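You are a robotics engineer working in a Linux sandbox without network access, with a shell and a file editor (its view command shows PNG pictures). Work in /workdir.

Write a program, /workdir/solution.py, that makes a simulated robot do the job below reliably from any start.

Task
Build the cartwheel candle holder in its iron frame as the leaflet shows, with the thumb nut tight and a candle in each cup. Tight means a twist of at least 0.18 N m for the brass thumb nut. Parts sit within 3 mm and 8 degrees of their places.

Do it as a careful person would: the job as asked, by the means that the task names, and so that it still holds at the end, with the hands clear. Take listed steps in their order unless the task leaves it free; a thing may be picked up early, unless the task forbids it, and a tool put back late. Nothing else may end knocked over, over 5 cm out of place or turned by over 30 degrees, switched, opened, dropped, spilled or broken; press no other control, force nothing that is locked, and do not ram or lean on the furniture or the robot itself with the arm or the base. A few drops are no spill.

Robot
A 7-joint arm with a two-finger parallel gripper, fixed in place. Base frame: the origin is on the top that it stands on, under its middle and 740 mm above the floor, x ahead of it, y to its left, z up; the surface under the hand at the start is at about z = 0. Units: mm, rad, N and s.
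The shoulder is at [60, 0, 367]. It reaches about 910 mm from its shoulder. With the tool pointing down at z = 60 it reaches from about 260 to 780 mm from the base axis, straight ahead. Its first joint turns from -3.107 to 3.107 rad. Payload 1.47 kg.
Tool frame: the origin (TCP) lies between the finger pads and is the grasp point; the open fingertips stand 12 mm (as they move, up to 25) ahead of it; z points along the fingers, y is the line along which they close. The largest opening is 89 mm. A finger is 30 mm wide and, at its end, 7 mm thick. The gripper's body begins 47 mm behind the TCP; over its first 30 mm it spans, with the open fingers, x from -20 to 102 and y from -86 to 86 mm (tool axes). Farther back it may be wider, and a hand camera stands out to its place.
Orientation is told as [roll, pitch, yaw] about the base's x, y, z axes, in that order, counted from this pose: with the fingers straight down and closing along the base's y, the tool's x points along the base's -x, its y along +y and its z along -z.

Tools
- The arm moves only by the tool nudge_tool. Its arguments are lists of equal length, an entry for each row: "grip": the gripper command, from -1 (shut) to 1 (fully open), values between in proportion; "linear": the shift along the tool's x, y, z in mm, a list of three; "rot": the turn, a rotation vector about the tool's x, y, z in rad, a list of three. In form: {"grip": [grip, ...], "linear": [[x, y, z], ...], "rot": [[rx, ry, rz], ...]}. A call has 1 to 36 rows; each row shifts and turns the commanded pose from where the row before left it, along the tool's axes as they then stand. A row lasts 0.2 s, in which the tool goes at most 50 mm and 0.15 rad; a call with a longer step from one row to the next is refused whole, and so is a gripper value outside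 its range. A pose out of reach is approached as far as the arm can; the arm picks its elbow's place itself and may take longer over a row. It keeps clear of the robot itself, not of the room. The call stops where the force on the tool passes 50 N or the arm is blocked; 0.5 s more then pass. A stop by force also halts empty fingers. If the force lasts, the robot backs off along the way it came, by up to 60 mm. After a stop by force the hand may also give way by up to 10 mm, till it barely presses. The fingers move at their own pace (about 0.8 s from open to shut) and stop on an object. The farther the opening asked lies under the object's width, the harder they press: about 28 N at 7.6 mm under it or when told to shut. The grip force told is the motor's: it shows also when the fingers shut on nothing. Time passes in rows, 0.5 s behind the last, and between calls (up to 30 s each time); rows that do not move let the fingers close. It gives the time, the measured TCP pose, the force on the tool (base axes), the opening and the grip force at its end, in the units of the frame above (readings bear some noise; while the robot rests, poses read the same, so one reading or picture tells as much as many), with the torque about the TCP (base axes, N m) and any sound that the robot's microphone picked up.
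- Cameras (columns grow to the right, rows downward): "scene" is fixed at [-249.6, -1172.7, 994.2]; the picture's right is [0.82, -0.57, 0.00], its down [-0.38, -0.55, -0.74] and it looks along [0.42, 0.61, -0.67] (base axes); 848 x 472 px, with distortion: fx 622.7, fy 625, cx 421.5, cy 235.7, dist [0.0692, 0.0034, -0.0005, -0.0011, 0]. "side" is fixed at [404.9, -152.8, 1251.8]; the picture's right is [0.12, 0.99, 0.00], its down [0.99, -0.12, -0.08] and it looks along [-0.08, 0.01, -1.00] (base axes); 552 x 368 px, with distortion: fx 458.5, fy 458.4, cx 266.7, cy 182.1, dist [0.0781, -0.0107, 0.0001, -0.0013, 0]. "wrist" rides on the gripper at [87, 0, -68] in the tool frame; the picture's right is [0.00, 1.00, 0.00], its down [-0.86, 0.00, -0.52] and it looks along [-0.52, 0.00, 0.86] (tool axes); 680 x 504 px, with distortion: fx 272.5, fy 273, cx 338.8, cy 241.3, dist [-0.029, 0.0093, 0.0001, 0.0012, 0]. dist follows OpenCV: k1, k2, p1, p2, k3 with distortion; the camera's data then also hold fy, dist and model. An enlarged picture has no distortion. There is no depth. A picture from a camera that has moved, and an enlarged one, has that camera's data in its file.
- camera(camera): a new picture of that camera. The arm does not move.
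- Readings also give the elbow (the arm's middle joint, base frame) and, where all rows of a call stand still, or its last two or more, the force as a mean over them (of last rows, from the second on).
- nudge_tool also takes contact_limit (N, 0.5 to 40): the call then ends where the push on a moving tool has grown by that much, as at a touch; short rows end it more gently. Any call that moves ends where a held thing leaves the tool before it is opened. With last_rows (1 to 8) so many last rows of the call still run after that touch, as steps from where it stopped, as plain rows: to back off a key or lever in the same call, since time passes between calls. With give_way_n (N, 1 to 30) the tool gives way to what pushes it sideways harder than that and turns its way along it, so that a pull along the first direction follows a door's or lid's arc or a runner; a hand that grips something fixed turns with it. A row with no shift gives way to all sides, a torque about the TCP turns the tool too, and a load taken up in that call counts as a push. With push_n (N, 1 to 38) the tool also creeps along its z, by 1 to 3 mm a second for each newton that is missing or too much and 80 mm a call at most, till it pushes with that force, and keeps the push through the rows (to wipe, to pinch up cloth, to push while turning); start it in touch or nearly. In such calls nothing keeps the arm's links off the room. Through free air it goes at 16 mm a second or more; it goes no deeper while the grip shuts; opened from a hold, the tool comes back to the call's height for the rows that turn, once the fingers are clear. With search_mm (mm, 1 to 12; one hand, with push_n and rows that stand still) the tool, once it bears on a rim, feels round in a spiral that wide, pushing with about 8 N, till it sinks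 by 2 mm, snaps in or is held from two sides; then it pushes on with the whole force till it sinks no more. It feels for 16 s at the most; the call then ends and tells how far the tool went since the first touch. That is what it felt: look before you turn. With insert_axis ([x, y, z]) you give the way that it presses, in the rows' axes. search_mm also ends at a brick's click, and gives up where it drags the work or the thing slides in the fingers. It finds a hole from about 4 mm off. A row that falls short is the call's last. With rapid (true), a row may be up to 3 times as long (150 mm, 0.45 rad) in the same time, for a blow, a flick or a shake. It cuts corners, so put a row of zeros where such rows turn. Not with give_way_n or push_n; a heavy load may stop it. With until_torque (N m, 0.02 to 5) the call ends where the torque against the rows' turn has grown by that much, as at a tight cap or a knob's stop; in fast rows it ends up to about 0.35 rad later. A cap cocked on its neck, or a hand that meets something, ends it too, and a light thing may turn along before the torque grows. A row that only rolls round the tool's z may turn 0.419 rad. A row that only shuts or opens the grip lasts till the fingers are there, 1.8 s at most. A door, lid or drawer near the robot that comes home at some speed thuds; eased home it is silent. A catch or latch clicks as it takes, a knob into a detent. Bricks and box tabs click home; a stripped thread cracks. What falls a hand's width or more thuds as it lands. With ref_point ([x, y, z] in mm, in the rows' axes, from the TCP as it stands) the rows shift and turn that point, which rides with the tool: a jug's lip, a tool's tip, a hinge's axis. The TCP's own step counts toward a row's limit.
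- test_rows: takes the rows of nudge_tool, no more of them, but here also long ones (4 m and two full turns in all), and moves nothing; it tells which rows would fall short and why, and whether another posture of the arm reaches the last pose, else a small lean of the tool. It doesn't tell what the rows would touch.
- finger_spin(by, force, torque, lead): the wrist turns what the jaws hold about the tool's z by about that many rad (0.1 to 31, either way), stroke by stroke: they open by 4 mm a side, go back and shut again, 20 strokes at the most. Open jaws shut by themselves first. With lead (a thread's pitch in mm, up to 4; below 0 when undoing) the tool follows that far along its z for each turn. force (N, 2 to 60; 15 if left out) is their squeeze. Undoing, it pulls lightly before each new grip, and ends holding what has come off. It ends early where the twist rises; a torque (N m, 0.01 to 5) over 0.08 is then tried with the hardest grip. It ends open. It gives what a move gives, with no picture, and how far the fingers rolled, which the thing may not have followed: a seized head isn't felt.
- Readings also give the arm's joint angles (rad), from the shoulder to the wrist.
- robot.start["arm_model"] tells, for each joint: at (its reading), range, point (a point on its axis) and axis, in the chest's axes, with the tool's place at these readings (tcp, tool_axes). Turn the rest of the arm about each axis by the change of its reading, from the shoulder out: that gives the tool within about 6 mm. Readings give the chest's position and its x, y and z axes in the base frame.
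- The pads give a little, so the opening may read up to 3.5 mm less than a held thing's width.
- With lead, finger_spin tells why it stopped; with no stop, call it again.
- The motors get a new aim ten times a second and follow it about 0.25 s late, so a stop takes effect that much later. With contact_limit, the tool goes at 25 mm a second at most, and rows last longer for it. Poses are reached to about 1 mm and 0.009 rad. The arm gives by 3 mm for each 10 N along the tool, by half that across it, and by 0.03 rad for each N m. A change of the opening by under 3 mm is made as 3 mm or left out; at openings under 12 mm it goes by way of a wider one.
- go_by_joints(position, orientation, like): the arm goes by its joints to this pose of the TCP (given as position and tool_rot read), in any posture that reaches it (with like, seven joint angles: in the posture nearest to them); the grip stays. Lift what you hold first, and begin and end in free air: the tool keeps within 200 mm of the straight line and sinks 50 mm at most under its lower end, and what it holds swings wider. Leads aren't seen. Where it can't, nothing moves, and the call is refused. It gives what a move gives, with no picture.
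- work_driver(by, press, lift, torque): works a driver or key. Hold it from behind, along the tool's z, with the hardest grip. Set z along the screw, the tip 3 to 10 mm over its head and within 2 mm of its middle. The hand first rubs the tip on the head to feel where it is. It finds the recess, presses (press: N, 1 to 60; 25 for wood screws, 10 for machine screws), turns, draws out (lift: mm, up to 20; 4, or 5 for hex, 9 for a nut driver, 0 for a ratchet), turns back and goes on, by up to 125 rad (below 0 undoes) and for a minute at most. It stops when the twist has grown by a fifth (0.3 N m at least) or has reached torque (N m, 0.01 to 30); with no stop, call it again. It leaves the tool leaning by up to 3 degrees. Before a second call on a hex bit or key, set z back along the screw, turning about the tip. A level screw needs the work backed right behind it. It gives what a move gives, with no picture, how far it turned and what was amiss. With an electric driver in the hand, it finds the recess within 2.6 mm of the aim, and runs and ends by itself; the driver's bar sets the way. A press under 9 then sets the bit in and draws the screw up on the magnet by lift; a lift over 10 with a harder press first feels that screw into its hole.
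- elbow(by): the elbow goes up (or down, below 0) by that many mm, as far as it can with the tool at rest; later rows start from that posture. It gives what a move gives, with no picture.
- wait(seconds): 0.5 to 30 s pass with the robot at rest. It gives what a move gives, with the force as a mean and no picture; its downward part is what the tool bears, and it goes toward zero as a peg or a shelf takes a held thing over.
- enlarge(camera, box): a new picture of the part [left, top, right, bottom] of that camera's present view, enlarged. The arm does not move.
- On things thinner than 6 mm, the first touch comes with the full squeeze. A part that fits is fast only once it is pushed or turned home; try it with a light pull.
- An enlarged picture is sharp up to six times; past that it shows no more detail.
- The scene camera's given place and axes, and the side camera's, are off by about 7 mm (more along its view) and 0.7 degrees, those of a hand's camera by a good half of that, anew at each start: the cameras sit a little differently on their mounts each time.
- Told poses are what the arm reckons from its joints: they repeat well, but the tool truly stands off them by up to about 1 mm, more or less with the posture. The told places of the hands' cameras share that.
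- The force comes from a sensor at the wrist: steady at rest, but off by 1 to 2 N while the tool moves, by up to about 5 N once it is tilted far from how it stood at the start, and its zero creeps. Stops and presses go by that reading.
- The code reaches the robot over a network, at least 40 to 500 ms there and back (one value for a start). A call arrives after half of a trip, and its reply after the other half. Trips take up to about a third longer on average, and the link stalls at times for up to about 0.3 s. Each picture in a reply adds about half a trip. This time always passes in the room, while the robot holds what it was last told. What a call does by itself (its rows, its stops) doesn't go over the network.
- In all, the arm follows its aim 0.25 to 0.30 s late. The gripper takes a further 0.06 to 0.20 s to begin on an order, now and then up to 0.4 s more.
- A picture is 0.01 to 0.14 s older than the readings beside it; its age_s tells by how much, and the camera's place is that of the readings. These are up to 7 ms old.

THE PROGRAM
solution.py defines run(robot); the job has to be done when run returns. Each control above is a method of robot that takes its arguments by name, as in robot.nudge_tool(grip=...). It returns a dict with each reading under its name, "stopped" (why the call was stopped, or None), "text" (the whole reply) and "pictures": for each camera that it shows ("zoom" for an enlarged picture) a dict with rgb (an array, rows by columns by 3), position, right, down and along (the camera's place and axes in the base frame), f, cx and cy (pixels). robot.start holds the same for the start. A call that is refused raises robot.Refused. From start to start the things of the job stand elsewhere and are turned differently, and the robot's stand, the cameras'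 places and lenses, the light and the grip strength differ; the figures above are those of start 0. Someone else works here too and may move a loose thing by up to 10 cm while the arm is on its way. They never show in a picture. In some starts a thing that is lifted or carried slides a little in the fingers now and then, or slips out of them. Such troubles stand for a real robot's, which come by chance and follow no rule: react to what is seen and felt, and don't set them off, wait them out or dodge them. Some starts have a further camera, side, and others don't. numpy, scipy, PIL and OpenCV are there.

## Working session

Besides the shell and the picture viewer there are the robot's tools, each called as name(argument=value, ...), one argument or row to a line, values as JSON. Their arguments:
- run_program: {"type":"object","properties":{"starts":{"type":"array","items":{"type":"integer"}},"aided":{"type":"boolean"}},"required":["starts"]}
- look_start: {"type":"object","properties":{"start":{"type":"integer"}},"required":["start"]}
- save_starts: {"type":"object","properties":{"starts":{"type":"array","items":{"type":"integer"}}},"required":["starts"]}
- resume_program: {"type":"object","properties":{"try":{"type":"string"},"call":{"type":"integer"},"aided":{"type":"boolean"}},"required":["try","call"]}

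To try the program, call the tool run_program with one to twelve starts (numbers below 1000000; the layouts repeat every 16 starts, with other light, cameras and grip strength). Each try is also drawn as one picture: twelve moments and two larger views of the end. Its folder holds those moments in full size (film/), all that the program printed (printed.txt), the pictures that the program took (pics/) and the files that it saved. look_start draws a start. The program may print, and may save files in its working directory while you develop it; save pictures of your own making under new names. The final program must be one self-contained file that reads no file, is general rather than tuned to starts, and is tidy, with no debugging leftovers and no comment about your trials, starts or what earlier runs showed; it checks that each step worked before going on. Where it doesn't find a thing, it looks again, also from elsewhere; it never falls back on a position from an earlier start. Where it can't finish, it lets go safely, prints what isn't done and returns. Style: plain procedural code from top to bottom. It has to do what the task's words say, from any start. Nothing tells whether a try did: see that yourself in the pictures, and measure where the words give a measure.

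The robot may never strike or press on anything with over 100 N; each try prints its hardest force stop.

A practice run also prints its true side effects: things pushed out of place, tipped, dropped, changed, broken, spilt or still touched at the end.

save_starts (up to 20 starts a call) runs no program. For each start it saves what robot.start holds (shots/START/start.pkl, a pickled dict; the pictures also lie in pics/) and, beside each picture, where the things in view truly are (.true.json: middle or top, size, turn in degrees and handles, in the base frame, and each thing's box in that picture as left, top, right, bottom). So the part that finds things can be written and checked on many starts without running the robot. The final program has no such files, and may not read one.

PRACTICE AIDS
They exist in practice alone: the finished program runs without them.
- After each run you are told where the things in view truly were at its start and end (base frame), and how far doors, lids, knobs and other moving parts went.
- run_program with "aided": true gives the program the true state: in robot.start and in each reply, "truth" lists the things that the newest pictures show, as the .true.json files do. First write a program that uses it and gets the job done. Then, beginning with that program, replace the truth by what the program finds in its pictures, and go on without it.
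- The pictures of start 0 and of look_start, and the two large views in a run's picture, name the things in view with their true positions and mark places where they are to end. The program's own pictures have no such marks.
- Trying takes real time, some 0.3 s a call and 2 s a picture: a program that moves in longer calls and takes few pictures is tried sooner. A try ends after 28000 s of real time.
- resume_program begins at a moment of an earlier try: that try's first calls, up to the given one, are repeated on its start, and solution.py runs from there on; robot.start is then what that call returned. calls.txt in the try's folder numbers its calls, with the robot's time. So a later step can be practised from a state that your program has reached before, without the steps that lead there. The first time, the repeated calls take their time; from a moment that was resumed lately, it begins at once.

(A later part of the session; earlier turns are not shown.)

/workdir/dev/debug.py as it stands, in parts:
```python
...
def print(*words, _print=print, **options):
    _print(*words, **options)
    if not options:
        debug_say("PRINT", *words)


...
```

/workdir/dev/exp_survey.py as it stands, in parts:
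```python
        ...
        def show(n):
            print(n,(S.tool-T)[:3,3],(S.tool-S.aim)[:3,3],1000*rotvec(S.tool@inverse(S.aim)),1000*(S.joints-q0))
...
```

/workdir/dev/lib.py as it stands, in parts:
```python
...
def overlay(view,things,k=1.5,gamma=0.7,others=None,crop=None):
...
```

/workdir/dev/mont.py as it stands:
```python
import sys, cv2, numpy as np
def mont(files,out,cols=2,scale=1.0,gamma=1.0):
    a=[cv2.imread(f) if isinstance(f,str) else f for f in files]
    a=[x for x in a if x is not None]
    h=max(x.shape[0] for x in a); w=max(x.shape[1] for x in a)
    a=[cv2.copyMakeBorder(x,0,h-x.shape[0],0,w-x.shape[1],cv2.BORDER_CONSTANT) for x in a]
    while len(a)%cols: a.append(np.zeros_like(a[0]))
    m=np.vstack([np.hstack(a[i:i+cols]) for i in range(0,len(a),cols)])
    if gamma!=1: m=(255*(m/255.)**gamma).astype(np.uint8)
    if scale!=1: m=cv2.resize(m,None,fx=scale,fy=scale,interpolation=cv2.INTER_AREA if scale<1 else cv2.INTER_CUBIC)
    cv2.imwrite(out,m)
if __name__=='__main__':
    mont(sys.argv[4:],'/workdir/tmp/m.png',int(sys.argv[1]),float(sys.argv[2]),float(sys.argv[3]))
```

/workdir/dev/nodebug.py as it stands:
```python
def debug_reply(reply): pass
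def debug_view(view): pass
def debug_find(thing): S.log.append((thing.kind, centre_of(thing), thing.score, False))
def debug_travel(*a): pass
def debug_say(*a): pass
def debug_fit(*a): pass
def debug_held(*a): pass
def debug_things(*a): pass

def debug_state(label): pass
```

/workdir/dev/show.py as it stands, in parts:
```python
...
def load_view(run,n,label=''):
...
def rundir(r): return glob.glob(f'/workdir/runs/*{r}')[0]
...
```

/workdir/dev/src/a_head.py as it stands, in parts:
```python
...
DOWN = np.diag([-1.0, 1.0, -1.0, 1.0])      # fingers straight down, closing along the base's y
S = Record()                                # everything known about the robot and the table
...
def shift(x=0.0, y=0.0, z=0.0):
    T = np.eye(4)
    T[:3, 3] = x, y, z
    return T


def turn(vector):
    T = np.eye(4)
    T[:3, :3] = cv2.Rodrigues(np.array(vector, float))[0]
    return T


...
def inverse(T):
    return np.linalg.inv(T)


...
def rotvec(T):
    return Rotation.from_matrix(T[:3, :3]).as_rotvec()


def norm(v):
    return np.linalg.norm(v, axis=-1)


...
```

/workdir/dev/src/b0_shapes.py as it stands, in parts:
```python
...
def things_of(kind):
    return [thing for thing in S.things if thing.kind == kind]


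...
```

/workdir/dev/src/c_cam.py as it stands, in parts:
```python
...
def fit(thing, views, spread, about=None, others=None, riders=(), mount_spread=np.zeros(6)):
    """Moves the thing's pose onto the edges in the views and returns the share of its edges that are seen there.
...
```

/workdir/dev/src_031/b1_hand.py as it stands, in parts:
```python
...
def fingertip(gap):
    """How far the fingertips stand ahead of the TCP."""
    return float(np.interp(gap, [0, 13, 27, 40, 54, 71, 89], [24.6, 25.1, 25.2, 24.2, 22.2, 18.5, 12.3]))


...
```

```bash
cd /workdir; grep -n "stopped" runs/041_start46/log.txt | grep -v "changed by as much" | cut -c1-220; grep -n -B28 -A8 "PRINT Trying" runs/041_start46/log.txt | grep -v " try " | cut -c1-190 | head -120
```

```text
105: 233.8 c94 p26 cpu54    stopped: stopped in row 3: the force on the tool passed its limit at 62 N (the readings are from af
125: 255.0 c110 p28 cpu55    stopped: stopped in row 3: it sank and bears again, or is held from two sides; the commanded pose i
175: 384.0 c157 p37 cpu80    stopped: stopped in row 3: it sank and bears again, or is held from two sides; the commanded pose i
284: 623.9 c262 p64 cpu125    stopped: stopped in row 3: it sank and bears again, or is held from two sides; the commanded pose i
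430: 975.3 c451 p103 cpu172    stopped: stopped in row 9: the torque grew by the amount asked; the commanded pose is now the measu
99- 213.3 c88 p26 cpu54    stopped: stopped in row 5: the force on the tool changed by as much as was asked; the commanded pos
100- 213.3 c88 p26 cpu54 down [0. 1.] [-0.89 -0.85 20.02] [-0.5  0.  -1.4]
101- 215.6 c90 p26 cpu54    stopped: stopped in row 4: the force on the tool changed by as much as was asked; the commanded pos
102- 215.6 c90 p26 cpu54 down [-1.  0.] [ 0.51 -0.95 19.92] [-0.5  0.3 -1.4]
103- 218.0 c92 p26 cpu54    stopped: stopped in row 5: the force on the tool changed by as much as was asked; the commanded pos
104- 218.0 c92 p26 cpu54 down [-0. -1.] [ 1.01  0.15 19.12] [-0.4  0.6 -0.3]
105- 233.8 c94 p26 cpu54    stopped: stopped in row 3: the force on the tool passed its limit at 62 N (the readings are from af
106- 233.8 c94 p26 cpu54 felt [-0.79  0.65 14.12] [-1.9  2.1  7.1]
107- 234.9 c96 p27 cpu54 held 0.62 [-1.96 -0.01  2.08] [ -4.7  108.12   7.22] gap 29.2
108- 234.9 c96 p27 cpu54 frame 0.75 [ 0.24 -0.07  0.33] [  3.55  -0.26 -11.71]
109- 234.9 c96 p27 cpu54    fit hover rim [ 238.08 -131.48   47.15] yaw 2.06 score 0.83 p 27
110- 236.4 c97 p27 cpu54 astray 17.01 left [-0.32  0.46  0.17] [-0.55 -3.74  2.92]
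111- 236.4 c98 p28 cpu54 held 0.65 [ 0.56  0.03 -0.45] [-8.22  0.18 -0.6 ] gap 29.2
112- 236.4 c98 p28 cpu55 frame 0.77 [0.26 0.09 0.77] [ 2.5  -0.75  0.31]
113- 236.4 c98 p28 cpu55    fit hover rim [ 241.38 -131.3    55.65] yaw 2.06 score 0.83 p 28
114- 237.8 c99 p28 cpu55 astray 1.5 left [-0.04  0.5   0.05] [-4.05  0.82  3.57]
115- 239.7 c100 p28 cpu55    stopped: stopped in row 6: the force on the tool changed by as much as was asked; the commanded pos
116- 239.7 c100 p28 cpu55 down (0, 0) [-0.24 -0.1  22.85] [ 0.   0.4 -1.3]
117- 242.2 c102 p28 cpu55    stopped: stopped in row 6: the force on the tool changed by as much as was asked; the commanded pos
118- 242.2 c102 p28 cpu55 down [1. 0.] [-0.04  1.3  20.55] [-0.1  0.2 -1.2]
119- 244.5 c104 p28 cpu55    stopped: stopped in row 4: the force on the tool changed by as much as was asked; the commanded pos
120- 244.5 c104 p28 cpu55 down [0. 1.] [-1.14 -0.3  20.05] [-0.3  0.2 -1.4]
121- 246.7 c106 p28 cpu55    stopped: stopped in row 3: the force on the tool changed by as much as was asked; the commanded pos
122- 246.7 c106 p28 cpu55 down [-1.  0.] [ 0.86 -1.   21.55] [-0.1  0.2 -1.3]
123- 249.0 c108 p28 cpu55    stopped: stopped in row 4: the force on the tool changed by as much as was asked; the commanded pos
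124- 249.0 c108 p28 cpu55 down [-0. -1.] [ 0.96  0.6  20.85] [-0.7  0.2  0.2]
125- 255.0 c110 p28 cpu55    stopped: stopped in row 3: it sank and bears again, or is held from two sides; the commanded pose i
126- 255.0 c110 p28 cpu55 felt [-4.04  1.9  14.05] [ 0.  -0.2  0.4]
127: 256.1 c111 p28 cpu55 PRINT Trying again, because the rim does not go into its seat.
128- 257.4 c112 p28 cpu55 aside rim [492.37  -9.57   0.  ] axis [0. 0. 1.] slant 0.11
129- 270.1 c115 p28 cpu55    stopped: stopped in row 13: the force on the tool changed by as much as was asked; the commanded po
--
186- 401.8 c165 p40 cpu87    fit far hub [509.52 290.4   13.  ] yaw 0.49 score 0.74 p 40
187- 401.8 c165 p40 cpu87 grip hub [509.52 290.4   13.  ] cost 0.92 play 18 [-0.   -0.   -0.08]
188- 404.1 c167 p41 cpu87    fit near hub [509.13 289.88  13.  ] yaw 0.49 score 0.7 p 41
189- 408.7 c170 p41 cpu87 gap 55.2 off [ 0.37  0.02 -0.06] share 0.57
190- 422.8 c173 p41 cpu88    travel 27 to [ 287.85 -220.23  100.94] off [-0.95  1.03  0.16] 0.0 q [-0.77  0.07 -0.    2.8  -0.    0.28  0.84] is [ 0.33  0.14 -1.    2.79  0.39  0.3   0.56]
191- 422.8 c175 p43 cpu89 held 0.65 [ 1.16  0.19 -1.23] [0.04 1.26 0.37] gap 55.2
192- 422.8 c175 p43 cpu89 frame 0.71 [0.8  0.14 0.97] [-2.47  1.77  6.3 ]
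193- 422.8 c175 p43 cpu89    fit hover hub [ 286.69 -219.94   85.63] yaw -1.61 score 0.7 p 43
194- 425.1 c176 p43 cpu89 astray 3.01 left [-0.57  0.56  0.23] [ 0.77  0.94 -7.9 ]
195- 432.1 c177 p43 cpu89    stopped: stopped in row 31: the force on the tool changed by as much as was asked; the commanded po
196- 432.1 c177 p43 cpu89 down (0, 0) [0.03 0.26 0.83] [-0.4  0.3  0. ]
197- 433.4 c178 p43 cpu89    stopped: stopped in row 4: the force on the tool changed by as much as was asked; the commanded pos
198- 433.4 c178 p43 cpu89 pressed hub seat [0.12 0.13 0.83] tool [-0.18 -0.04] facing -0.83 f -0.5
199- 433.4 c179 p44 cpu90 held 0.72 [-0.09  0.06 -0.04] [-0.9   1.89 -0.77] gap 55.2
200- 433.4 c179 p44 cpu90 rest [-0.11  0.24  0.87] [-1.15 -0.11  1.87]
201- 437.0 c183 p45 cpu90 frame 0.72 [-0.39  0.09  0.6 ] [-2.08 -0.5  -1.28]
202- 437.0 c183 p45 cpu90 seated? 0.8 0.84 [0.4  0.15 0.68] 0.0
203- 437.0 c183 p45 cpu90    fit seated hub [ 288.67 -219.27   26.68] yaw -1.6 score 0.7 p 45
204- 437.0 c183 p45 cpu94 grip spoke [ 441.33 -722.53    7.5 ] cost 9.39 play 54.0 [ 0.19 -0.57  0.33]
205- 448.4 c184 p45 cpu95    travel 25 to [ 435.14 -716.64  136.48] off [ 0.46 -0.26  0.62] 0.0 q [-1.13  1.16  0.03  1.01  0.42  0.44 -0.7 ] is [-0.91  1.21 -0.4   0.96  0.98  0.58 -0.92]
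206- 448.4 c185 p46 cpu95    fit far0 spoke [ 441.33 -722.53    7.5 ] yaw 0.04 score 0.78 p 46
207- 448.4 c185 p46 cpu95    fit far spoke [ 441.29 -722.85    7.5 ] yaw 0.05 score 0.88 p 46
208- 448.4 c185 p46 cpu96 grip spoke [ 441.29 -722.85    7.5 ] cost 9.11 play 54.0 [ 0.2  -0.57  0.34]
209- 451.3 c186 p46 cpu96    travel 1 to [ 435.06 -717.02   76.48] off [ 0.44  0.72 -0.08] 0.0 q [-1.13  1.31  0.04  0.91  0.45  0.4  -0.74] is [-0.94  1.35 -0.35  0.86  0.99  0.52 -0.94]
210- 451.3 c187 p47 cpu96    fit near spoke [ 441.03 -722.59    7.5 ] yaw 0.05 score 0.83 p 47
211- 456.3 c190 p47 cpu96 gap 15.5 off [ 1.1  -2.33  6.92] share 0.67
212- 470.7 c193 p47 cpu98    travel 23 to [ 341.3  -251.82   78.89] off [ 0.2   0.02 -0.09] 0.01 q [-0.82  0.55 -0.07  2.87 -0.27 -0.87 -0.07] is [-0.39  0.29 -0.31  2.6   2.72  0.36 -2.8 ]
213- 470.7 c195 p49 cpu99 held 0.25 [-2.62  0.31 -4.23] [-2.54 16.05  1.18] gap 15.2
214: 470.7 c195 p49 cpu99 PRINT Trying again, because the spoke is not between the fingers as it was.
215- 473.0 c196 p49 cpu101 aside spoke [480.   180.     8.77] axis [0. 0. 1.] slant 0.58
216- 483.6 c197 p49 cpu102    travel 19 to [476.68 178.43  56.02] off [ 1.92 -0.53 -0.02] 0.0 q [ 0.27  0.65  0.06  2.61 -0.13 -0.69 -0.09] is [ 0.78  0.53 -0.31  2.31  2.65  0.3  -2.59]
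217- 486.4 c198 p49 cpu102    stopped: stopped in row 11: the force on the tool changed by as much as was asked; the commanded po
```

```bash
cd /workdir && grep -n -B16 -A22 "does not sit right" runs/041_start43/log.txt | grep -v " try " | cut -c1-190 | head -60
```

```text
408- 951.1 c428 p96 cpu157 down [1. 0.] [ 0.69  0.09 10.05] [-1.1  0.1  0.7]
409- 953.7 c430 p96 cpu157    stopped: stopped in row 5: the force on the tool changed by as much as was asked; the commanded pos
410- 953.7 c430 p96 cpu157 down [0. 1.] [0.39 0.79 9.95] [-0.9  0.1  1.1]
411- 956.3 c432 p96 cpu157    stopped: stopped in row 5: the force on the tool changed by as much as was asked; the commanded pos
412- 956.3 c432 p96 cpu157 down [-1.  0.] [-1.11 -0.01  8.25] [-1.3 -0.3  0.1]
413- 958.8 c434 p96 cpu157    stopped: stopped in row 4: the force on the tool changed by as much as was asked; the commanded pos
414- 958.8 c434 p96 cpu157 down [-0. -1.] [-0.31 -0.31  9.55] [-1.4  0.1  0.5]
415- 965.4 c436 p96 cpu157    stopped: stopped in row 3: it sank and bears again, or is held from two sides; the commanded pose i
416- 965.4 c436 p96 cpu157 felt [-1.31  2.39 -1.95] [-1.4  0.1  0.4]
417- 966.9 c437 p96 cpu157    stopped: stopped in row 4: the force on the tool changed by as much as was asked; the commanded pos
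418- 966.9 c437 p96 cpu157 pressed cup seat [-1.42  2.37 -1.94] tool [-2.4   1.37] facing 0.87 f 0.9
419- 966.9 c438 p97 cpu157 held 0.9 [ 0.31  0.02 -0.66] [-2.89 -6.76 -0.4 ] gap 28.8
420- 966.9 c438 p97 cpu157 rest [-1.77  2.47 -1.22] [-0.95  6.69 -2.29]
421- 970.9 c442 p98 cpu158 frame 0.54 [-1.4  -1.21  0.44] [ 0.67 -1.08  2.8 ]
422- 970.9 c442 p98 cpu158 seated? 0.86 0.93 [-0.08  3.31 -1.94] 0.01
423- 970.9 c442 p98 cpu158    fit seated cup [ 462.92 -196.9    43.06] yaw 0.26 score 0.89 p 98
424: 970.9 c442 p98 cpu158 PRINT Trying again, because the cup does not sit right.
445- 999.5 c454 p103 cpu178 examined cup [ 464.29 -196.96   45.16] axis [ 0.01 -0.    1.  ] 0.79 0.64
446- 999.5 c454 p103 cpu178    fit examined cup [ 464.29 -196.96   45.16] yaw -1.8 score 0.79 p 103
```

```bash
cd /workdir && sed -n 30,182p runs/041_start46/log.txt | grep -v " try \|changed by as much" | cut -c1-170
```

```text
  69.4 c30 p12 cpu27    find nut [500.97 -21.65  11.  ] 0.7 tilt 0.0
  69.4 c30 p12 cpu35    find cup [ 311.87 -511.03   15.19] 0.76 tilt 0.68
  69.4 c30 p12 cpu35    find cup [ 583.48 -604.43   17.76] 0.72 tilt 0.0
  69.4 c30 p12 cpu35    find cup [  79.02 -463.93   17.62] 0.71 tilt 0.0
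  69.4 c30 p12 cpu36    find washer [282.97 363.09   6.5 ] 0.69 tilt 0.0
  69.4 c30 p12 cpu36 mount [ 0.64  2.45 -2.2 ] [ 0.81 -0.27 -6.79] white [0.65 0.64 0.65]
  69.4 c30 p12 cpu36 things {'frame': 1, 'block': 1, 'rim': 3, 'hub': 1, 'spoke': 6, 'candle': 3, 'nut': 1, 'cup': 3, 'washer': 1}
  69.4 c30 p12 cpu37 grip rim [340.91 183.19  13.  ] cost 0.86 play 18 [ 0.   -0.   -0.28]
 107.9 c32 p12 cpu37    travel 24 to [360.97 160.03 144.55] off [-0.47 -0.33  0.35] 0.0 q [ 0.49 -0.04 -0.    2.71  0.    0.47  0.28] is [-0.34 -0.06  0.84  2.71  0.09  0
 107.9 c33 p13 cpu37    fit far0 rim [340.91 183.19  13.  ] yaw -1.52 score 0.76 p 13
 107.9 c33 p13 cpu38    fit far rim [340.69 183.13  13.  ] yaw -1.51 score 0.84 p 13
 107.9 c33 p13 cpu38 grip rim [340.69 183.13  13.  ] cost 0.87 play 18 [ 0.   -0.   -0.28]
 109.9 c34 p13 cpu38    travel 1 to [360.81 160.02  84.55] off [0.09 0.68 0.05] 0.0 q [ 0.49  0.19 -0.    2.71  0.    0.25  0.28] is [-0.24  0.25  0.62  2.68 -0.53  0.29 
 109.9 c35 p14 cpu38    fit near rim [341.07 183.54  13.  ] yaw -1.51 score 0.82 p 14
 114.5 c38 p14 cpu38 gap 30.5 off [ 0.12 -0.61  0.45] share 0.68
 128.9 c42 p15 cpu39 held 0.84 [-0.74  0.7  -1.17] [-15.5    6.28   4.7 ] gap 30.5
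 128.9 c42 p15 cpu39 frame 0.64 [-0.82  0.82 -0.19] [ 0.23 -1.34 -0.45]
 128.9 c42 p15 cpu39    fit hover rim [ 234.65 -305.15   54.91] yaw -2.13 score 0.82 p 15
 130.2 c43 p15 cpu39 astray 2.75 left [-0.33  0.32 -0.54] [3.2  3.82 3.28]
 134.2 c44 p15 cpu39 down (0, 0) [-0.03 -0.08  1.06] [-0.4 -0.1  0.3]
 135.7 c45 p15 cpu39 pressed rim seat [0.22 0.1  0.87] tool [ 0.06 -0.23] facing -0.19 f 0.3
 135.7 c46 p16 cpu40 held 0.76 [ 0.57  0.11 -0.66] [ 3.43  9.14 -2.64] gap 30.5
 135.7 c46 p16 cpu40 rest [ 0.39 -0.46  1.95] [ -2.23 -10.35   2.78]
 139.8 c50 p17 cpu40 frame 0.65 [-0.02 -0.27 -0.03] [ 0.36 -1.67 -0.25]
 139.8 c50 p17 cpu40 seated? 0.91 0.79 [0.13 0.24 1.19] 0.01
 139.8 c50 p17 cpu40    fit seated rim [ 235.27 -304.42   27.19] yaw -2.12 score 0.82 p 17
 139.8 c50 p17 cpu41 grip rim [316.14  -5.    13.  ] cost 0.56 play 18 [ 0.   -0.   -0.03]
 146.4 c51 p17 cpu41    travel 18 to [314.75  20.6  144.55] off [ 0.55 -1.2   1.65] 0.01 q [ 0.08 -0.33 -0.    3.    0.    0.47  0.03] is [-0.52 -0.41  0.75  2.97  0.56  
 146.4 c52 p18 cpu41    fit far0 rim [316.14  -5.    13.  ] yaw 1.62 score 0.81 p 18
 146.4 c52 p18 cpu42    fit far rim [315.5   -5.17  13.  ] yaw 1.62 score 0.85 p 18
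 146.4 c52 p18 cpu42 grip rim [315.5   -5.17  13.  ] cost 0.57 play 18 [ 0.   -0.   -0.03]
 149.1 c53 p18 cpu42    travel 1 to [314.21  20.44  84.55] off [0.69 0.46 0.55] 0.01 q [ 0.08  0.01 -0.    2.99  0.    0.14  0.03] is [-0.86  0.01  0.93  2.99 -0.03  0.14
 149.1 c54 p19 cpu42    fit near rim [315.54  -4.82  13.  ] yaw 1.62 score 0.84 p 19
 154.3 c57 p19 cpu42 gap 28.0 off [ 0.77  0.12 -0.25] share 0.7
 164.5 c60 p20 cpu43 held 0.92 [ 0.27 -0.88 -0.95] [11.6  10.91  2.5 ] gap 28.0
 164.5 c60 p20 cpu43 frame 0.71 [-0.03  0.33 -0.47] [-0.73  0.07 -0.1 ]
 164.5 c60 p20 cpu43    fit hover rim [ 388.74 -222.38   55.4 ] yaw -0.03 score 0.84 p 20
 165.9 c61 p20 cpu43 astray 2.86 left [ 0.26 -0.04  0.34] [ 2.1   0.35 -0.2 ]
 169.4 c62 p20 cpu43 down (0, 0) [ 0.16 -0.34  5.84] [ 0.9 -0.1 -1.9]
 172.2 c64 p20 cpu43 down [1. 0.] [0.86 0.46 1.44] [-0.3 -0.3 -1.6]
 173.7 c65 p20 cpu43 pressed rim seat [ 1.33 -0.45  1.09] tool [0.42 1.34] facing -0.02 f 0.3
 173.7 c66 p21 cpu43 held 0.89 [-0.23  0.12  0.13] [-2.29 -4.17  1.5 ] gap 28.0
 173.7 c66 p21 cpu43 rest [1.17 0.07 1.25] [-0.68  2.74  0.28]
 177.4 c70 p22 cpu43 frame 0.7 [-0.49  0.12 -0.32] [-1.57  0.86  1.72]
 177.4 c70 p22 cpu43 seated? 0.87 0.81 [0.43 0.12 1.07] 0.01
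 177.4 c70 p22 cpu43    fit seated rim [ 387.89 -221.38   27.07] yaw -0.03 score 0.84 p 22
 177.4 c70 p22 cpu51 grip rim [299.91  81.94  13.  ] cost 2.0 play 18 [ 0.   -0.   -0.76]
 189.3 c72 p23 cpu51    fit far0 rim [299.91  81.94  13.  ] yaw 1.57 score 0.88 p 23
 189.3 c72 p23 cpu51    fit far rim [299.91  81.94  13.  ] yaw 1.57 score 0.88 p 23
 189.3 c72 p23 cpu52 grip rim [299.91  81.94  13.  ] cost 2.0 play 18 [ 0.   -0.   -0.76]
 192.3 c74 p24 cpu53    fit near rim [299.07  82.48  13.  ] yaw 1.57 score 0.83 p 24
 196.9 c77 p24 cpu53 gap 29.2 off [-0.13 -0.36 -0.65] share 0.68
 203.0 c80 p25 cpu53 held 0.65 [-6.21 -0.12 -2.19] [ 2.08  4.25 13.65] gap 28.8
 203.0 c80 p25 cpu53 frame 0.73 [ 0.42 -1.03  0.07] [ 0.85  0.16 -2.37]
 203.0 c80 p25 cpu53    fit hover rim [ 231.84 -129.79   56.44] yaw 2.05 score 0.83 p 25
 204.4 c81 p25 cpu53 astray 8.97 left [-0.76  0.24  0.01] [ 0.04  0.74 -4.47]
 204.4 c82 p26 cpu53 held 0.66 [ 0.71 -0.02  0.59] [ 7.22  3.18 14.55] gap 28.8
 204.4 c82 p26 cpu54 frame 0.76 [-0.13 -0.07  0.26] [-0.51 -1.66  4.38]
 204.4 c82 p26 cpu54    fit hover rim [ 239.32 -130.33   54.04] yaw 2.05 score 0.83 p 26
 206.1 c83 p26 cpu54 astray 3.42 left [0.41 0.55 0.62] [ 0.37 -1.5   4.62]
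 208.0 c84 p26 cpu54 down (0, 0) [-0.19  0.85 21.42] [-0.3  0.4 -1.3]
 210.9 c86 p26 cpu54 down [1. 0.] [ 0.21  0.45 20.12] [-0.1  0.1 -1.4]
 213.3 c88 p26 cpu54 down [0. 1.] [-0.89 -0.85 20.02] [-0.5  0.  -1.4]
 215.6 c90 p26 cpu54 down [-1.  0.] [ 0.51 -0.95 19.92] [-0.5  0.3 -1.4]
 218.0 c92 p26 cpu54 down [-0. -1.] [ 1.01  0.15 19.12] [-0.4  0.6 -0.3]
 233.8 c94 p26 cpu54    stopped: stopped in row 3: the force on the tool passed its limit at 62 N (the readings are from af
 233.8 c94 p26 cpu54 felt [-0.79  0.65 14.12] [-1.9  2.1  7.1]
 234.9 c96 p27 cpu54 held 0.62 [-1.96 -0.01  2.08] [ -4.7  108.12   7.22] gap 29.2
 234.9 c96 p27 cpu54 frame 0.75 [ 0.24 -0.07  0.33] [  3.55  -0.26 -11.71]
 234.9 c96 p27 cpu54    fit hover rim [ 238.08 -131.48   47.15] yaw 2.06 score 0.83 p 27
 236.4 c97 p27 cpu54 astray 17.01 left [-0.32  0.46  0.17] [-0.55 -3.74  2.92]
 236.4 c98 p28 cpu54 held 0.65 [ 0.56  0.03 -0.45] [-8.22  0.18 -0.6 ] gap 29.2
 236.4 c98 p28 cpu55 frame 0.77 [0.26 0.09 0.77] [ 2.5  -0.75  0.31]
 236.4 c98 p28 cpu55    fit hover rim [ 241.38 -131.3    55.65] yaw 2.06 score 0.83 p 28
 237.8 c99 p28 cpu55 astray 1.5 left [-0.04  0.5   0.05] [-4.05  0.82  3.57]
 239.7 c100 p28 cpu55 down (0, 0) [-0.24 -0.1  22.85] [ 0.   0.4 -1.3]
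 242.2 c102 p28 cpu55 down [1. 0.] [-0.04  1.3  20.55] [-0.1  0.2 -1.2]
 244.5 c104 p28 cpu55 down [0. 1.] [-1.14 -0.3  20.05] [-0.3  0.2 -1.4]
 246.7 c106 p28 cpu55 down [-1.  0.] [ 0.86 -1.   21.55] [-0.1  0.2 -1.3]
 249.0 c108 p28 cpu55 down [-0. -1.] [ 0.96  0.6  20.85] [-0.7  0.2  0.2]
 255.0 c110 p28 cpu55    stopped: stopped in row 3: it sank and bears again, or is held from two sides; the commanded pose i
 255.0 c110 p28 cpu55 felt [-4.04  1.9  14.05] [ 0.  -0.2  0.4]
 256.1 c111 p28 cpu55 PRINT Trying again, because the rim does not go into its seat.
 257.4 c112 p28 cpu55 aside rim [492.37  -9.57   0.  ] axis [0. 0. 1.] slant 0.11
 313.4 c133 p33 cpu70 examined rim [509.68  90.04  13.  ] axis [0. 0. 1.] 0.84 0.79
 313.4 c133 p33 cpu70    fit examined rim [509.68  90.04  13.  ] yaw 1.41 score 0.84 p 33
 313.4 c133 p33 cpu76 grip rim [509.68  90.04  13.  ] cost 2.18 play 18 [ 0.   -0.   -0.79]
 339.5 c135 p34 cpu77    fit far0 rim [509.68  90.04  13.  ] yaw 1.41 score 0.84 p 34
 339.5 c135 p34 cpu77    fit far rim [509.68  90.04  13.  ] yaw 1.41 score 0.84 p 34
 339.5 c135 p34 cpu78 grip rim [509.68  90.04  13.  ] cost 2.55 play 18 [ 0.   -0.   -0.79]
 342.8 c137 p35 cpu78    fit near rim [508.2   90.19  13.  ] yaw 1.42 score 0.82 p 35
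 347.4 c140 p35 cpu78 gap 29.5 off [0.54 0.19 0.35] share 0.73
 356.8 c143 p36 cpu79 held 0.64 [-5.89 -0.11 -2.94] [-1.71  3.81 12.2 ] gap 29.2
 356.8 c143 p36 cpu79 frame 0.75 [-0.17 -0.16  0.27] [ 3.64 -0.17 -2.92]
 356.8 c143 p36 cpu79    fit hover rim [ 234.68 -131.43   58.81] yaw 2.04 score 0.82 p 36
 358.2 c144 p36 cpu79 astray 8.54 left [ 0.61 -0.6   0.27] [ 0.32 -1.79  7.57]
 358.2 c145 p37 cpu79 held 0.65 [-0.32 -0.11  0.25] [0.92 2.5  1.22] gap 29.2
 358.2 c145 p37 cpu80 frame 0.75 [0.08 0.04 0.48] [ 3.18 -1.3   3.17]
 358.2 c145 p37 cpu80    fit hover rim [ 241.73 -132.21   54.77] yaw 2.06 score 0.82 p 37
 359.6 c146 p37 cpu80 astray 0.76 left [ 0.37 -0.78  0.03] [ 1.36 -4.24  3.17]
 361.3 c147 p37 cpu80 down (0, 0) [-0.53  0.22 22.53] [-2.4  1.  -1.8]
 363.8 c149 p37 cpu80 down [1. 0.] [-0.53  0.72 21.83] [-3.2  1.5 -1.5]
 366.2 c151 p37 cpu80 down [0. 1.] [-1.43 -0.48 21.53] [-2.9  1.2 -1.7]
 368.5 c153 p37 cpu80 down [-1.  0.] [-0.93  0.02 22.03] [-1.8  0.7 -1.8]
 370.9 c155 p37 cpu80 down [-0. -1.] [ 1.17  0.72 22.73] [-0.3  0.3 -1.5]
 384.0 c157 p37 cpu80    stopped: stopped in row 3: it sank and bears again, or is held from two sides; the commanded pose i
 384.0 c157 p37 cpu80 felt [-10.03   2.02   3.13] [0.2 0.  0.7]
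 385.3 c158 p37 cpu80 pressed rim seat [-0.54 -0.23 13.14] tool [ 0.44 -0.39] facing -0.43 f -0.4
 385.3 c159 p38 cpu80 held 0.6 [-1.04  0.01  1.22] [18.08 50.55  3.63] gap 29.2
 385.3 c159 p38 cpu80 rest [-0.03 -0.24  9.27] [-58.62 -15.42  89.16]
 389.6 c163 p39 cpu80 frame 0.79 [-0.07  0.35  0.24] [3.86 0.75 0.2 ]
 389.6 c163 p39 cpu80 seated? 0.93 0.85 [-0.18  0.52  1.16] 0.01
```

```bash
cd /workdir && cat dev/show.py | head -30; python3 dev/show.py 041_start46 2 1.0 24 25 25r 26
```

```text
"""show.py RUN cols scale n1 n2 ...: overlays of the saved views (with the state after the fit where there is one)."""
exec(open('/workdir/dev/lib.py').read())
def load_view(run,n,label=''):
    d=pickle.load(open(f'{run}/v{n:03d}.pkl','rb')); S.mount=d['mount']
    if d['white'] is not None: S.white=d['white']
    v=make_view(cv2.imdecode(d['jpg'],1),d['f'],d['centre'],d['tool'],d['gap']); v.d=d
    fs=sorted(glob.glob(f'{run}/f{n:03d}_{label}*.pkl')); st=pickle.load(open(fs[0],'rb')) if fs else d['things']; v.label=fs[0].split('/')[-1][:-4] if fs else str(n)
    if not hasattr(S,'stand'): read_kit(); S.stand=S.things[0]; S.leaf=leaflet_shape()
    S.things=[S.stand]
    for k,p,seated in st[1:]:
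        t=Record(kind=k,shape=S.leaf,pose=p,seat=None) if k=='leaflet' else make_thing(k,p); t.seated=seated; S.things.append(t)
    return v
def rundir(r): return glob.glob(f'/workdir/runs/*{r}')[0]
if __name__=='__main__':
    run=rundir(sys.argv[1]); ims=[]
    for a in sys.argv[4:]:
        v=load_view(run,int(a.rstrip('r'))); k=float(sys.argv[3])
        im=overlay(v,[] if a.endswith('r') else S.things[1:],k=k,others=S.things); cv2.putText(im,v.label,(4,14),0,.5,(0,0,255),1); ims.append(im)
    mont(ims,'/workdir/tmp/m.png',int(sys.argv[2]))
```

View /workdir/tmp/m.png

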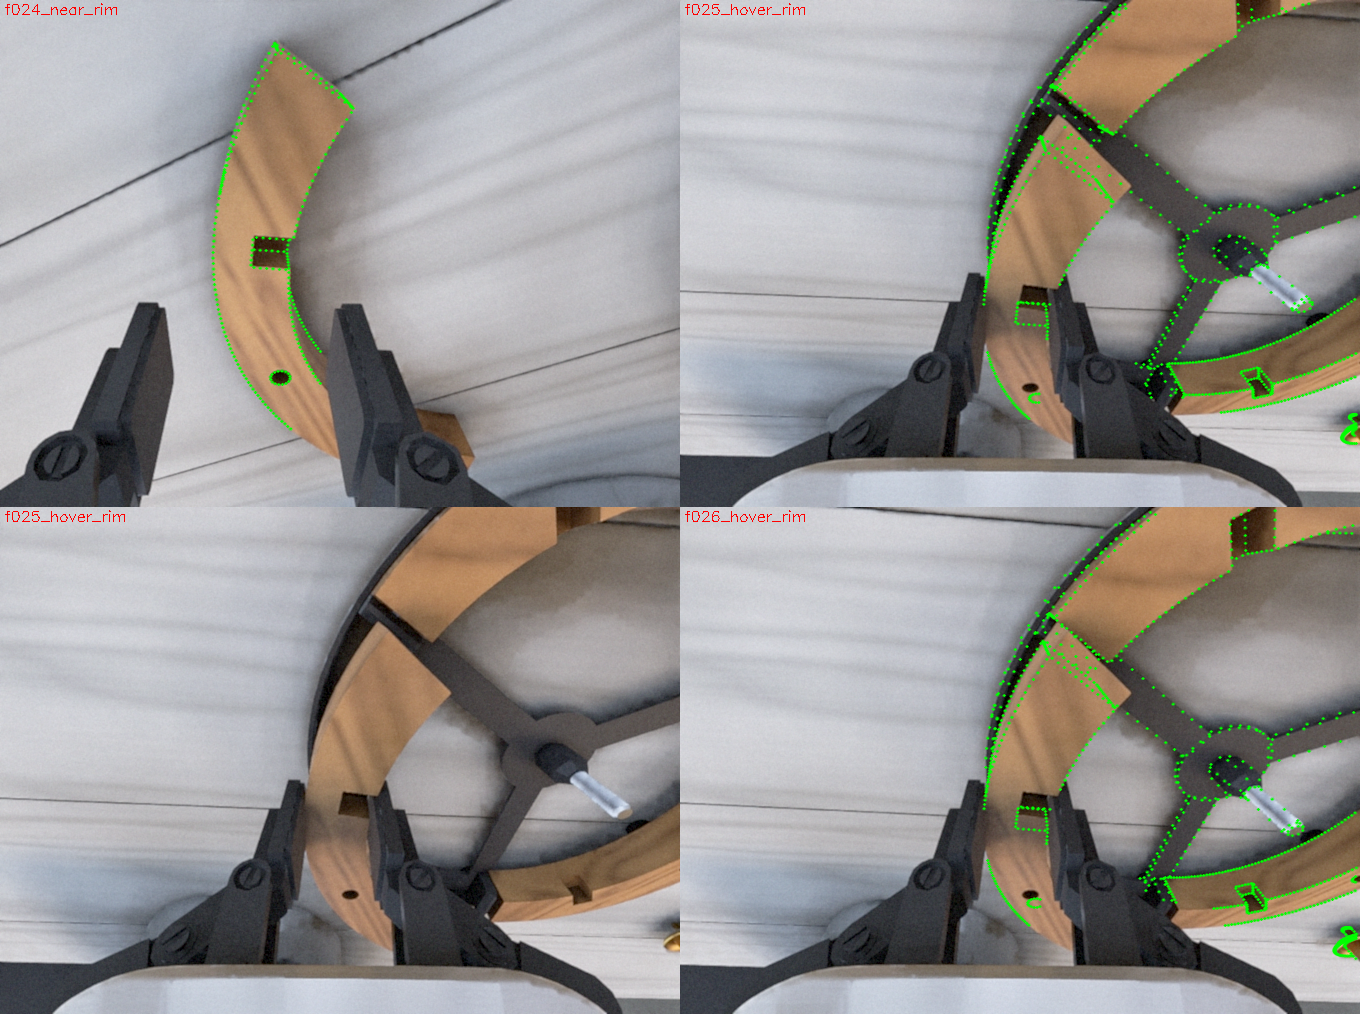

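```bash
cd /workdir && cat dev/lib.py | head -30; sed -n 60,140p dev/debug.py
```

```text
import glob,pickle,sys,json
for _f in sorted(glob.glob('/workdir/dev/src/*.py')): exec(compile(open(_f).read(),_f,'exec'))
np.set_printoptions(precision=2,suppress=True,linewidth=160)
def offline(start=0):
    S.robot=Record(start=pickle.load(open(f'/workdir/shots/{start}/start.pkl','rb')))
    read_arm_model()
M0=np.eye(4); _a=np.arcsin(.5184); M0[:3,:3]=np.array([[0,1,0],[-np.cos(_a),0,-np.sin(_a)],[-np.sin(_a),0,np.cos(_a)]]).T; M0[:3,3]=86.5,0,-67
def load_survey(s,told=False):
    f=glob.glob(f'/workdir/runs/00[89]_start{s}/views.pkl')[0]
    V=pickle.load(open(f,'rb'))
    S.mount=inverse(V[10]['tool'])@V[10]['told']
    return [make_view(v['rgb'],v['f'],v['centre'],v['told']@inverse(S.mount) if told else v['tool'],v['gap']) for v in V]
def load_json(f,gap=88.8):
    d=json.load(open(f+'.json')); im=np.ascontiguousarray(cv2.imread(f+'.png')[:,:,::-1])
    T=shift(*d['position']); T[:3,:3]=Rotation.from_matrix(np.array([d['right'],d['down'],d['along']]).T).as_matrix()
    return make_view(im,d['f'],(d['cx'],d['cy']),T@inverse(M0),gap)
def overlay(view,things,k=1.5,gamma=0.7,others=None,crop=None):
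    im=(255*(view.rgb[:,:,::-1]/255.)**gamma).astype(np.uint8); im=cv2.resize(im,None,fx=k,fy=k,interpolation=cv2.INTER_CUBIC)
    allp=[]
    for t in things:
        P,_,_,_=visible_edges(t,view,[o for o in (things if others is None else others) if o is not t])
        px=(project(view,P)[0]+.5)*k-.5; allp.append(px)
        for u in px: cv2.circle(im,(int(round(u[0]*16)),int(round(u[1]*16))),14,(0,255,0),-1,cv2.LINE_AA,4)
    if crop:
        a=np.vstack(allp); lo=np.maximum(a.min(0)-crop,0).astype(int); hi=(a.max(0)+crop).astype(int); im=im[lo[1]:hi[1],lo[0]:hi[0]]
    return im
sys.path.insert(0,'/workdir/dev')
from mont import mont
def truth(s):
    out=[]


def debug_fit(label, part, views):
    debug_say("   fit", label, part.kind, centre_of(part), "yaw", heading(part.pose), "score", part.score, "p", views[-1].number)
    if label != "far0":
        for view in views:
            pickle.dump([(t.kind, t.pose, bool(t.seat)) for t in S.things], open("f%03d_%s_%s.pkl" % (view.number, label, part.kind), "wb"))


def debug_held(views, pinch, share):
    change = inverse(pinch) @ S.load.pose @ inverse(views[0].tool @ S.held) @ pinch
    debug_say("held", share, change[:3, 3], 1000 * rotvec(change), "gap", S.gap)


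def debug_state(label):
    shapes = {id(k.shape): n for n, k in S.kinds.items()}
    shapes.update({id(t.shape): t.kind for t in S.things if t.kind in ("stand", "leaflet")})
    with open("s%04d_%s.pkl" % (D.calls - 1, label), "wb") as file:
        pickler = pickle.Pickler(file)
        pickler.persistent_id = lambda o: shapes.get(id(o))
        pickler.dump(({k: v for k, v in vars(S).items() if k not in ("robot", "tree", "cloud", "tall", "mast", "kinds")}, D.n, D.calls))


def debug_load(data):
    import io
    read_kit()
    shapes = {n: k.shape for n, k in S.kinds.items()}
    shapes.update(stand=stand_shape(), leaflet=leaflet_shape())
    reader = pickle.Unpickler(io.BytesIO(data))
    reader.persistent_load = shapes.get
    state, D.n, D.calls = reader.load()
    vars(S).update(dict(frame_astray=False, width=28, troubled=False), **state)
    for t in S.things:
        vars(t).setdefault("tumbled", False); vars(t).setdefault("evidence", 0)


def debug_offset(goal):
    f = things_of("frame")[0].pose[:3, 3]; g = (goal @ S.held)[:3, 3]
    d = (S.tool @ S.held - goal @ S.held)[:3, 3]; out = unit((g - f) * [1, 1, 0]); tx = unit(S.tool[:3, 0] * [1, 1, 0])
    debug_say("pressed", S.load.kind, "seat", np.array([d @ out, d @ np.cross(Z, out), d[2]]), "tool", np.array([d @ tx, d @ np.cross(Z, tx)]), "facing", out @ tx, "f", S.force[2])
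```

```bash
cd /workdir && cat > tmp/t30.py <<'EOF'
"""in-hand fit: old against multi-start, on the first hover view of each held part"""
exec(open('/workdir/dev/show.py').read().split("if __name__")[0])
import time
def starts_fit(part, views):
    pinch = views[0].tool @ shift(z=fingertip(S.gap) - 10)
    first, tries = views[0].tool @ S.held, []
    for slide, sag in ((0, 0), (0, -0.12), (0, 0.12), (-6, 0), (6, 0)):
        part.pose = pinch @ shift(slide) @ turn(sag * Y) @ inverse(pinch) @ first
        fit(part, views, [2, 0.4, 2, 0.006, 0.05, 0.006], about=pinch)
        share = fit(part, views, [0.6, 0.3, 0.6, 0.006, 0.015, 0.006], about=pinch)
        ch = inverse(pinch) @ part.pose @ inverse(first) @ pinch
        tries.append((round(share,2), round(part.evidence), ch[:3,3].round(1)[[0,2]].tolist(), round(1000*rotvec(ch)[1])))
    return tries
kinds=sys.argv[1].split(',')
for run in sorted(sum([glob.glob('/workdir/runs/'+p) for p in sys.argv[2:]],[])):
    prev=None
    for f in sorted(glob.glob(run+'/f*_hover_*.pkl')):
        n=int(f.split('/')[-1][1:4]); kind=f[:-4].split('_')[-1]
        if kind not in kinds: continue
        v=load_view(run,n,'nothing'); d=v.d
        if kind!='rim':
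            if prev==n-1: prev=None; continue
            prev=n; views=[load_view(run,n+1,'nothing'),v]
        else: views=[v]
        S.held,S.gap=d['held'],d['gap']
        part=min(things_of(kind),key=lambda t:norm((t.pose-v.tool@S.held)[:3,3]))
        t=starts_fit(part,views)
        b=max(t,key=lambda x:x[0])
        flag = b[0]>t[0][0]+0.04
        print(run[-11:],n,kind,t[0],'BETTER' if flag else '', b if flag else '', t if flag and '-v' in sys.argv else '')
EOF
export OMP_NUM_THREADS=1 OPENBLAS_NUM_THREADS=1; time python3 tmp/t30.py rim '041*' '039*' '038*' '037*' 2>&1 | tail -60
```

```text
037_start29 17 rim (np.float64(0.96), 112, [0.2, 0.7], 2)   
037_start29 22 rim (np.float64(0.93), 109, [0.3, -0.8], 3)   
037_start29 27 rim (np.float64(0.94), 101, [-0.1, -0.6], 1)   
038_start38 17 rim (np.float64(0.95), 111, [0.8, -0.8], 6)   
038_start38 29 rim (np.float64(0.9), 108, [0.6, 4.5], -2)   
038_start38 34 rim (np.float64(0.95), 105, [-0.5, -0.3], -5)   
038_start39 15 rim (np.float64(0.91), 106, [0.1, -1.0], 6)   
038_start39 20 rim (np.float64(0.94), 107, [-0.2, -0.7], 9)   
038_start39 32 rim (np.float64(0.89), 93, [-0.1, -0.0], 3)   
038_start40 17 rim (np.float64(0.88), 100, [0.7, -1.3], 10)   
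038_start40 22 rim (np.float64(0.88), 101, [0.7, -0.9], 10)   
038_start40 27 rim (np.float64(0.88), 84, [0.2, -1.2], -1)   
038_start42 15 rim (np.float64(0.97), 116, [0.2, 0.0], 2)   
038_start42 20 rim (np.float64(0.94), 63, [-1.0, 0.8], 133)   
038_start42 21 rim (np.float64(0.96), 65, [0.1, 0.1], -4)   
039_start56 17 rim (np.float64(0.95), 109, [0.6, -0.8], 4)   
039_start56 24 rim (np.float64(0.94), 107, [0.1, -0.6], 5)   
039_start56 31 rim (np.float64(0.96), 96, [0.5, -0.3], -2)   
039_start58 26 rim (np.float64(0.93), 97, [1.2, -1.1], 9)   
039_start58 31 rim (np.float64(0.89), 102, [-0.8, 2.5], 3)   
039_start58 36 rim (np.float64(0.88), 88, [0.2, -0.9], 4)   
041_start41 15 rim (np.float64(0.94), 111, [0.4, -0.7], 8)   
041_start41 20 rim (np.float64(0.93), 109, [0.7, -0.4], 6)   
041_start41 25 rim (np.float64(0.9), 103, [0.5, -0.4], 2)   
041_start43 15 rim (np.float64(0.94), 105, [0.9, -0.4], 9)   
041_start43 20 rim (np.float64(0.89), 103, [0.8, -0.8], 6)   
041_start43 25 rim (np.float64(0.9), 101, [0.4, -0.8], 5)   
041_start44 15 rim (np.float64(0.87), 98, [-0.0, -0.9], 8)   
041_start44 20 rim (np.float64(0.9), 108, [0.4, -0.8], 5)   
041_start44 32 rim (np.float64(0.86), 104, [0.3, 0.4], 3)   
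041_start46 15 rim (np.float64(0.84), 95, [-0.7, -1.2], 6)   
041_start46 20 rim (np.float64(0.92), 105, [0.3, -1.0], 11)   
041_start46 25 rim (np.float64(0.65), 44, [-6.2, -2.2], 4)   
041_start46 26 rim (np.float64(0.66), 48, [0.7, 0.6], 3)   
041_start46 27 rim (np.float64(0.62), 43, [-2.0, 2.1], 108)   
041_start46 28 rim (np.float64(0.65), 48, [0.6, -0.5], 0)   
041_start46 36 rim (np.float64(0.64), 45, [-5.9, -2.9], 4)   
041_start46 37 rim (np.float64(0.65), 44, [-0.3, 0.2], 2)   
real	0m28.618s
user	0m28.441s
sys	0m0.124s
```

```bash
cd /workdir && cat > tmp/t31.py <<'EOF'
exec(open('/workdir/dev/show.py').read().split("if __name__")[0])
run=rundir('041_start46'); ims=[]
for n in (25,36):
    v=load_view(run,n,'nothing'); d=v.d; S.held,S.gap=d['held'],d['gap']
    part=min(things_of('rim'),key=lambda t:norm((t.pose-v.tool@S.held)[:3,3]))
    pinch = v.tool @ shift(z=fingertip(S.gap) - 10); first=v.tool@S.held
    print('held',S.held[:3,3], inverse(S.held)[:3,3], rotvec(S.held@DOWN))
    part.pose=first; ims.append(overlay(v,[part],k=1,others=S.things))
    res=[]
    for slide in (-6,0,6,12):
      for sag in (-0.1,0,0.1):
        part.pose = pinch @ shift(slide) @ turn(sag * Y) @ inverse(pinch) @ first
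        fit(part,[v],[3,1.5,3,0.03,0.05,0.04],about=pinch)
        s=fit(part,[v],[1,.6,1,0.01,0.02,0.01],about=pinch)
        ch = inverse(pinch) @ part.pose @ inverse(first) @ pinch
        res.append((s,part.evidence,part.pose)); print(slide,sag,round(s,2),round(part.evidence),ch[:3,3],1000*rotvec(ch))
    part.pose=max(res,key=lambda r:r[1])[2]; ims.append(overlay(v,[part],k=1,others=S.things))
mont(ims,'/workdir/tmp/m.png',2)
EOF
export OMP_NUM_THREADS=1 OPENBLAS_NUM_THREADS=1; python3 tmp/t31.py
```

```text
held [ -0.89 125.5   38.9 ] [112.87 -54.87  38.9 ] [-0.   -0.    1.12]
-6 -0.1 0.68 50 [-6.91 -0.16 -1.28] [20.67  3.32 20.82]
-6 0 0.68 50 [-6.54 -0.17 -1.25] [20.11  4.01 24.35]
-6 0.1 0.67 48 [-6.21 -0.15 -1.3 ] [18.95  3.91 26.14]
0 -0.1 0.91 86 [ 1.96  0.26 -1.12] [17.2   6.84 94.44]
0 0 0.91 86 [ 1.96  0.27 -1.12] [17.16  6.74 94.44]
0 0.1 0.92 86 [ 1.97  0.26 -1.12] [16.92  6.83 94.48]
6 -0.1 0.92 87 [ 1.96  0.26 -1.12] [17.05  6.76 94.48]
6 0 0.91 86 [ 1.97  0.26 -1.13] [16.96  6.83 94.38]
6 0.1 0.91 86 [ 1.96  0.26 -1.11] [16.99  6.94 94.52]
12 -0.1 0.45 23 [ 6.32 -0.61 -3.75] [-20.32 -74.17   2.82]
12 0 0.53 32 [ 7.23 -0.75 -4.88] [ 18.25 -90.32 -18.97]
12 0.1 0.45 32 [ 7.17  1.94 -3.41] [-15.91 185.2   -5.91]
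held [ -0.19 125.5   40.  ] [112.69 -55.25  40.  ] [0.   0.   1.12]
-6 -0.1 0.67 49 [-7.56 -0.14 -1.32] [26.69  0.77 20.58]
-6 0 0.65 45 [-9.53 -0.06 -1.7 ] [26.86  0.1   1.1 ]
-6 0.1 0.68 50 [-7.43 -0.15 -1.4 ] [24.68  1.04 20.6 ]
0 -0.1 0.91 88 [ 2.25  0.29 -1.37] [18.59  4.85 99.52]
0 0 0.91 88 [ 2.25  0.29 -1.37] [18.81  4.94 99.58]
0 0.1 0.91 88 [ 2.25  0.28 -1.36] [18.38  4.82 99.54]
6 -0.1 0.92 89 [ 2.24  0.29 -1.37] [18.9   4.74 99.46]
6 0 0.92 88 [ 2.24  0.28 -1.37] [18.6   5.06 99.63]
6 0.1 0.91 87 [ 2.26  0.26 -1.36] [17.25  5.76 99.78]
12 -0.1 0.92 89 [ 2.29  0.35 -1.58] [18.03  3.56 96.92]
12 0 0.53 33 [ 9.17 -0.63 -5.32] [ 27.22 -45.27  36.08]
12 0.1 0.39 22 [ 7.11  2.03 -7.14] [ 41.06 121.97  -4.53]
```

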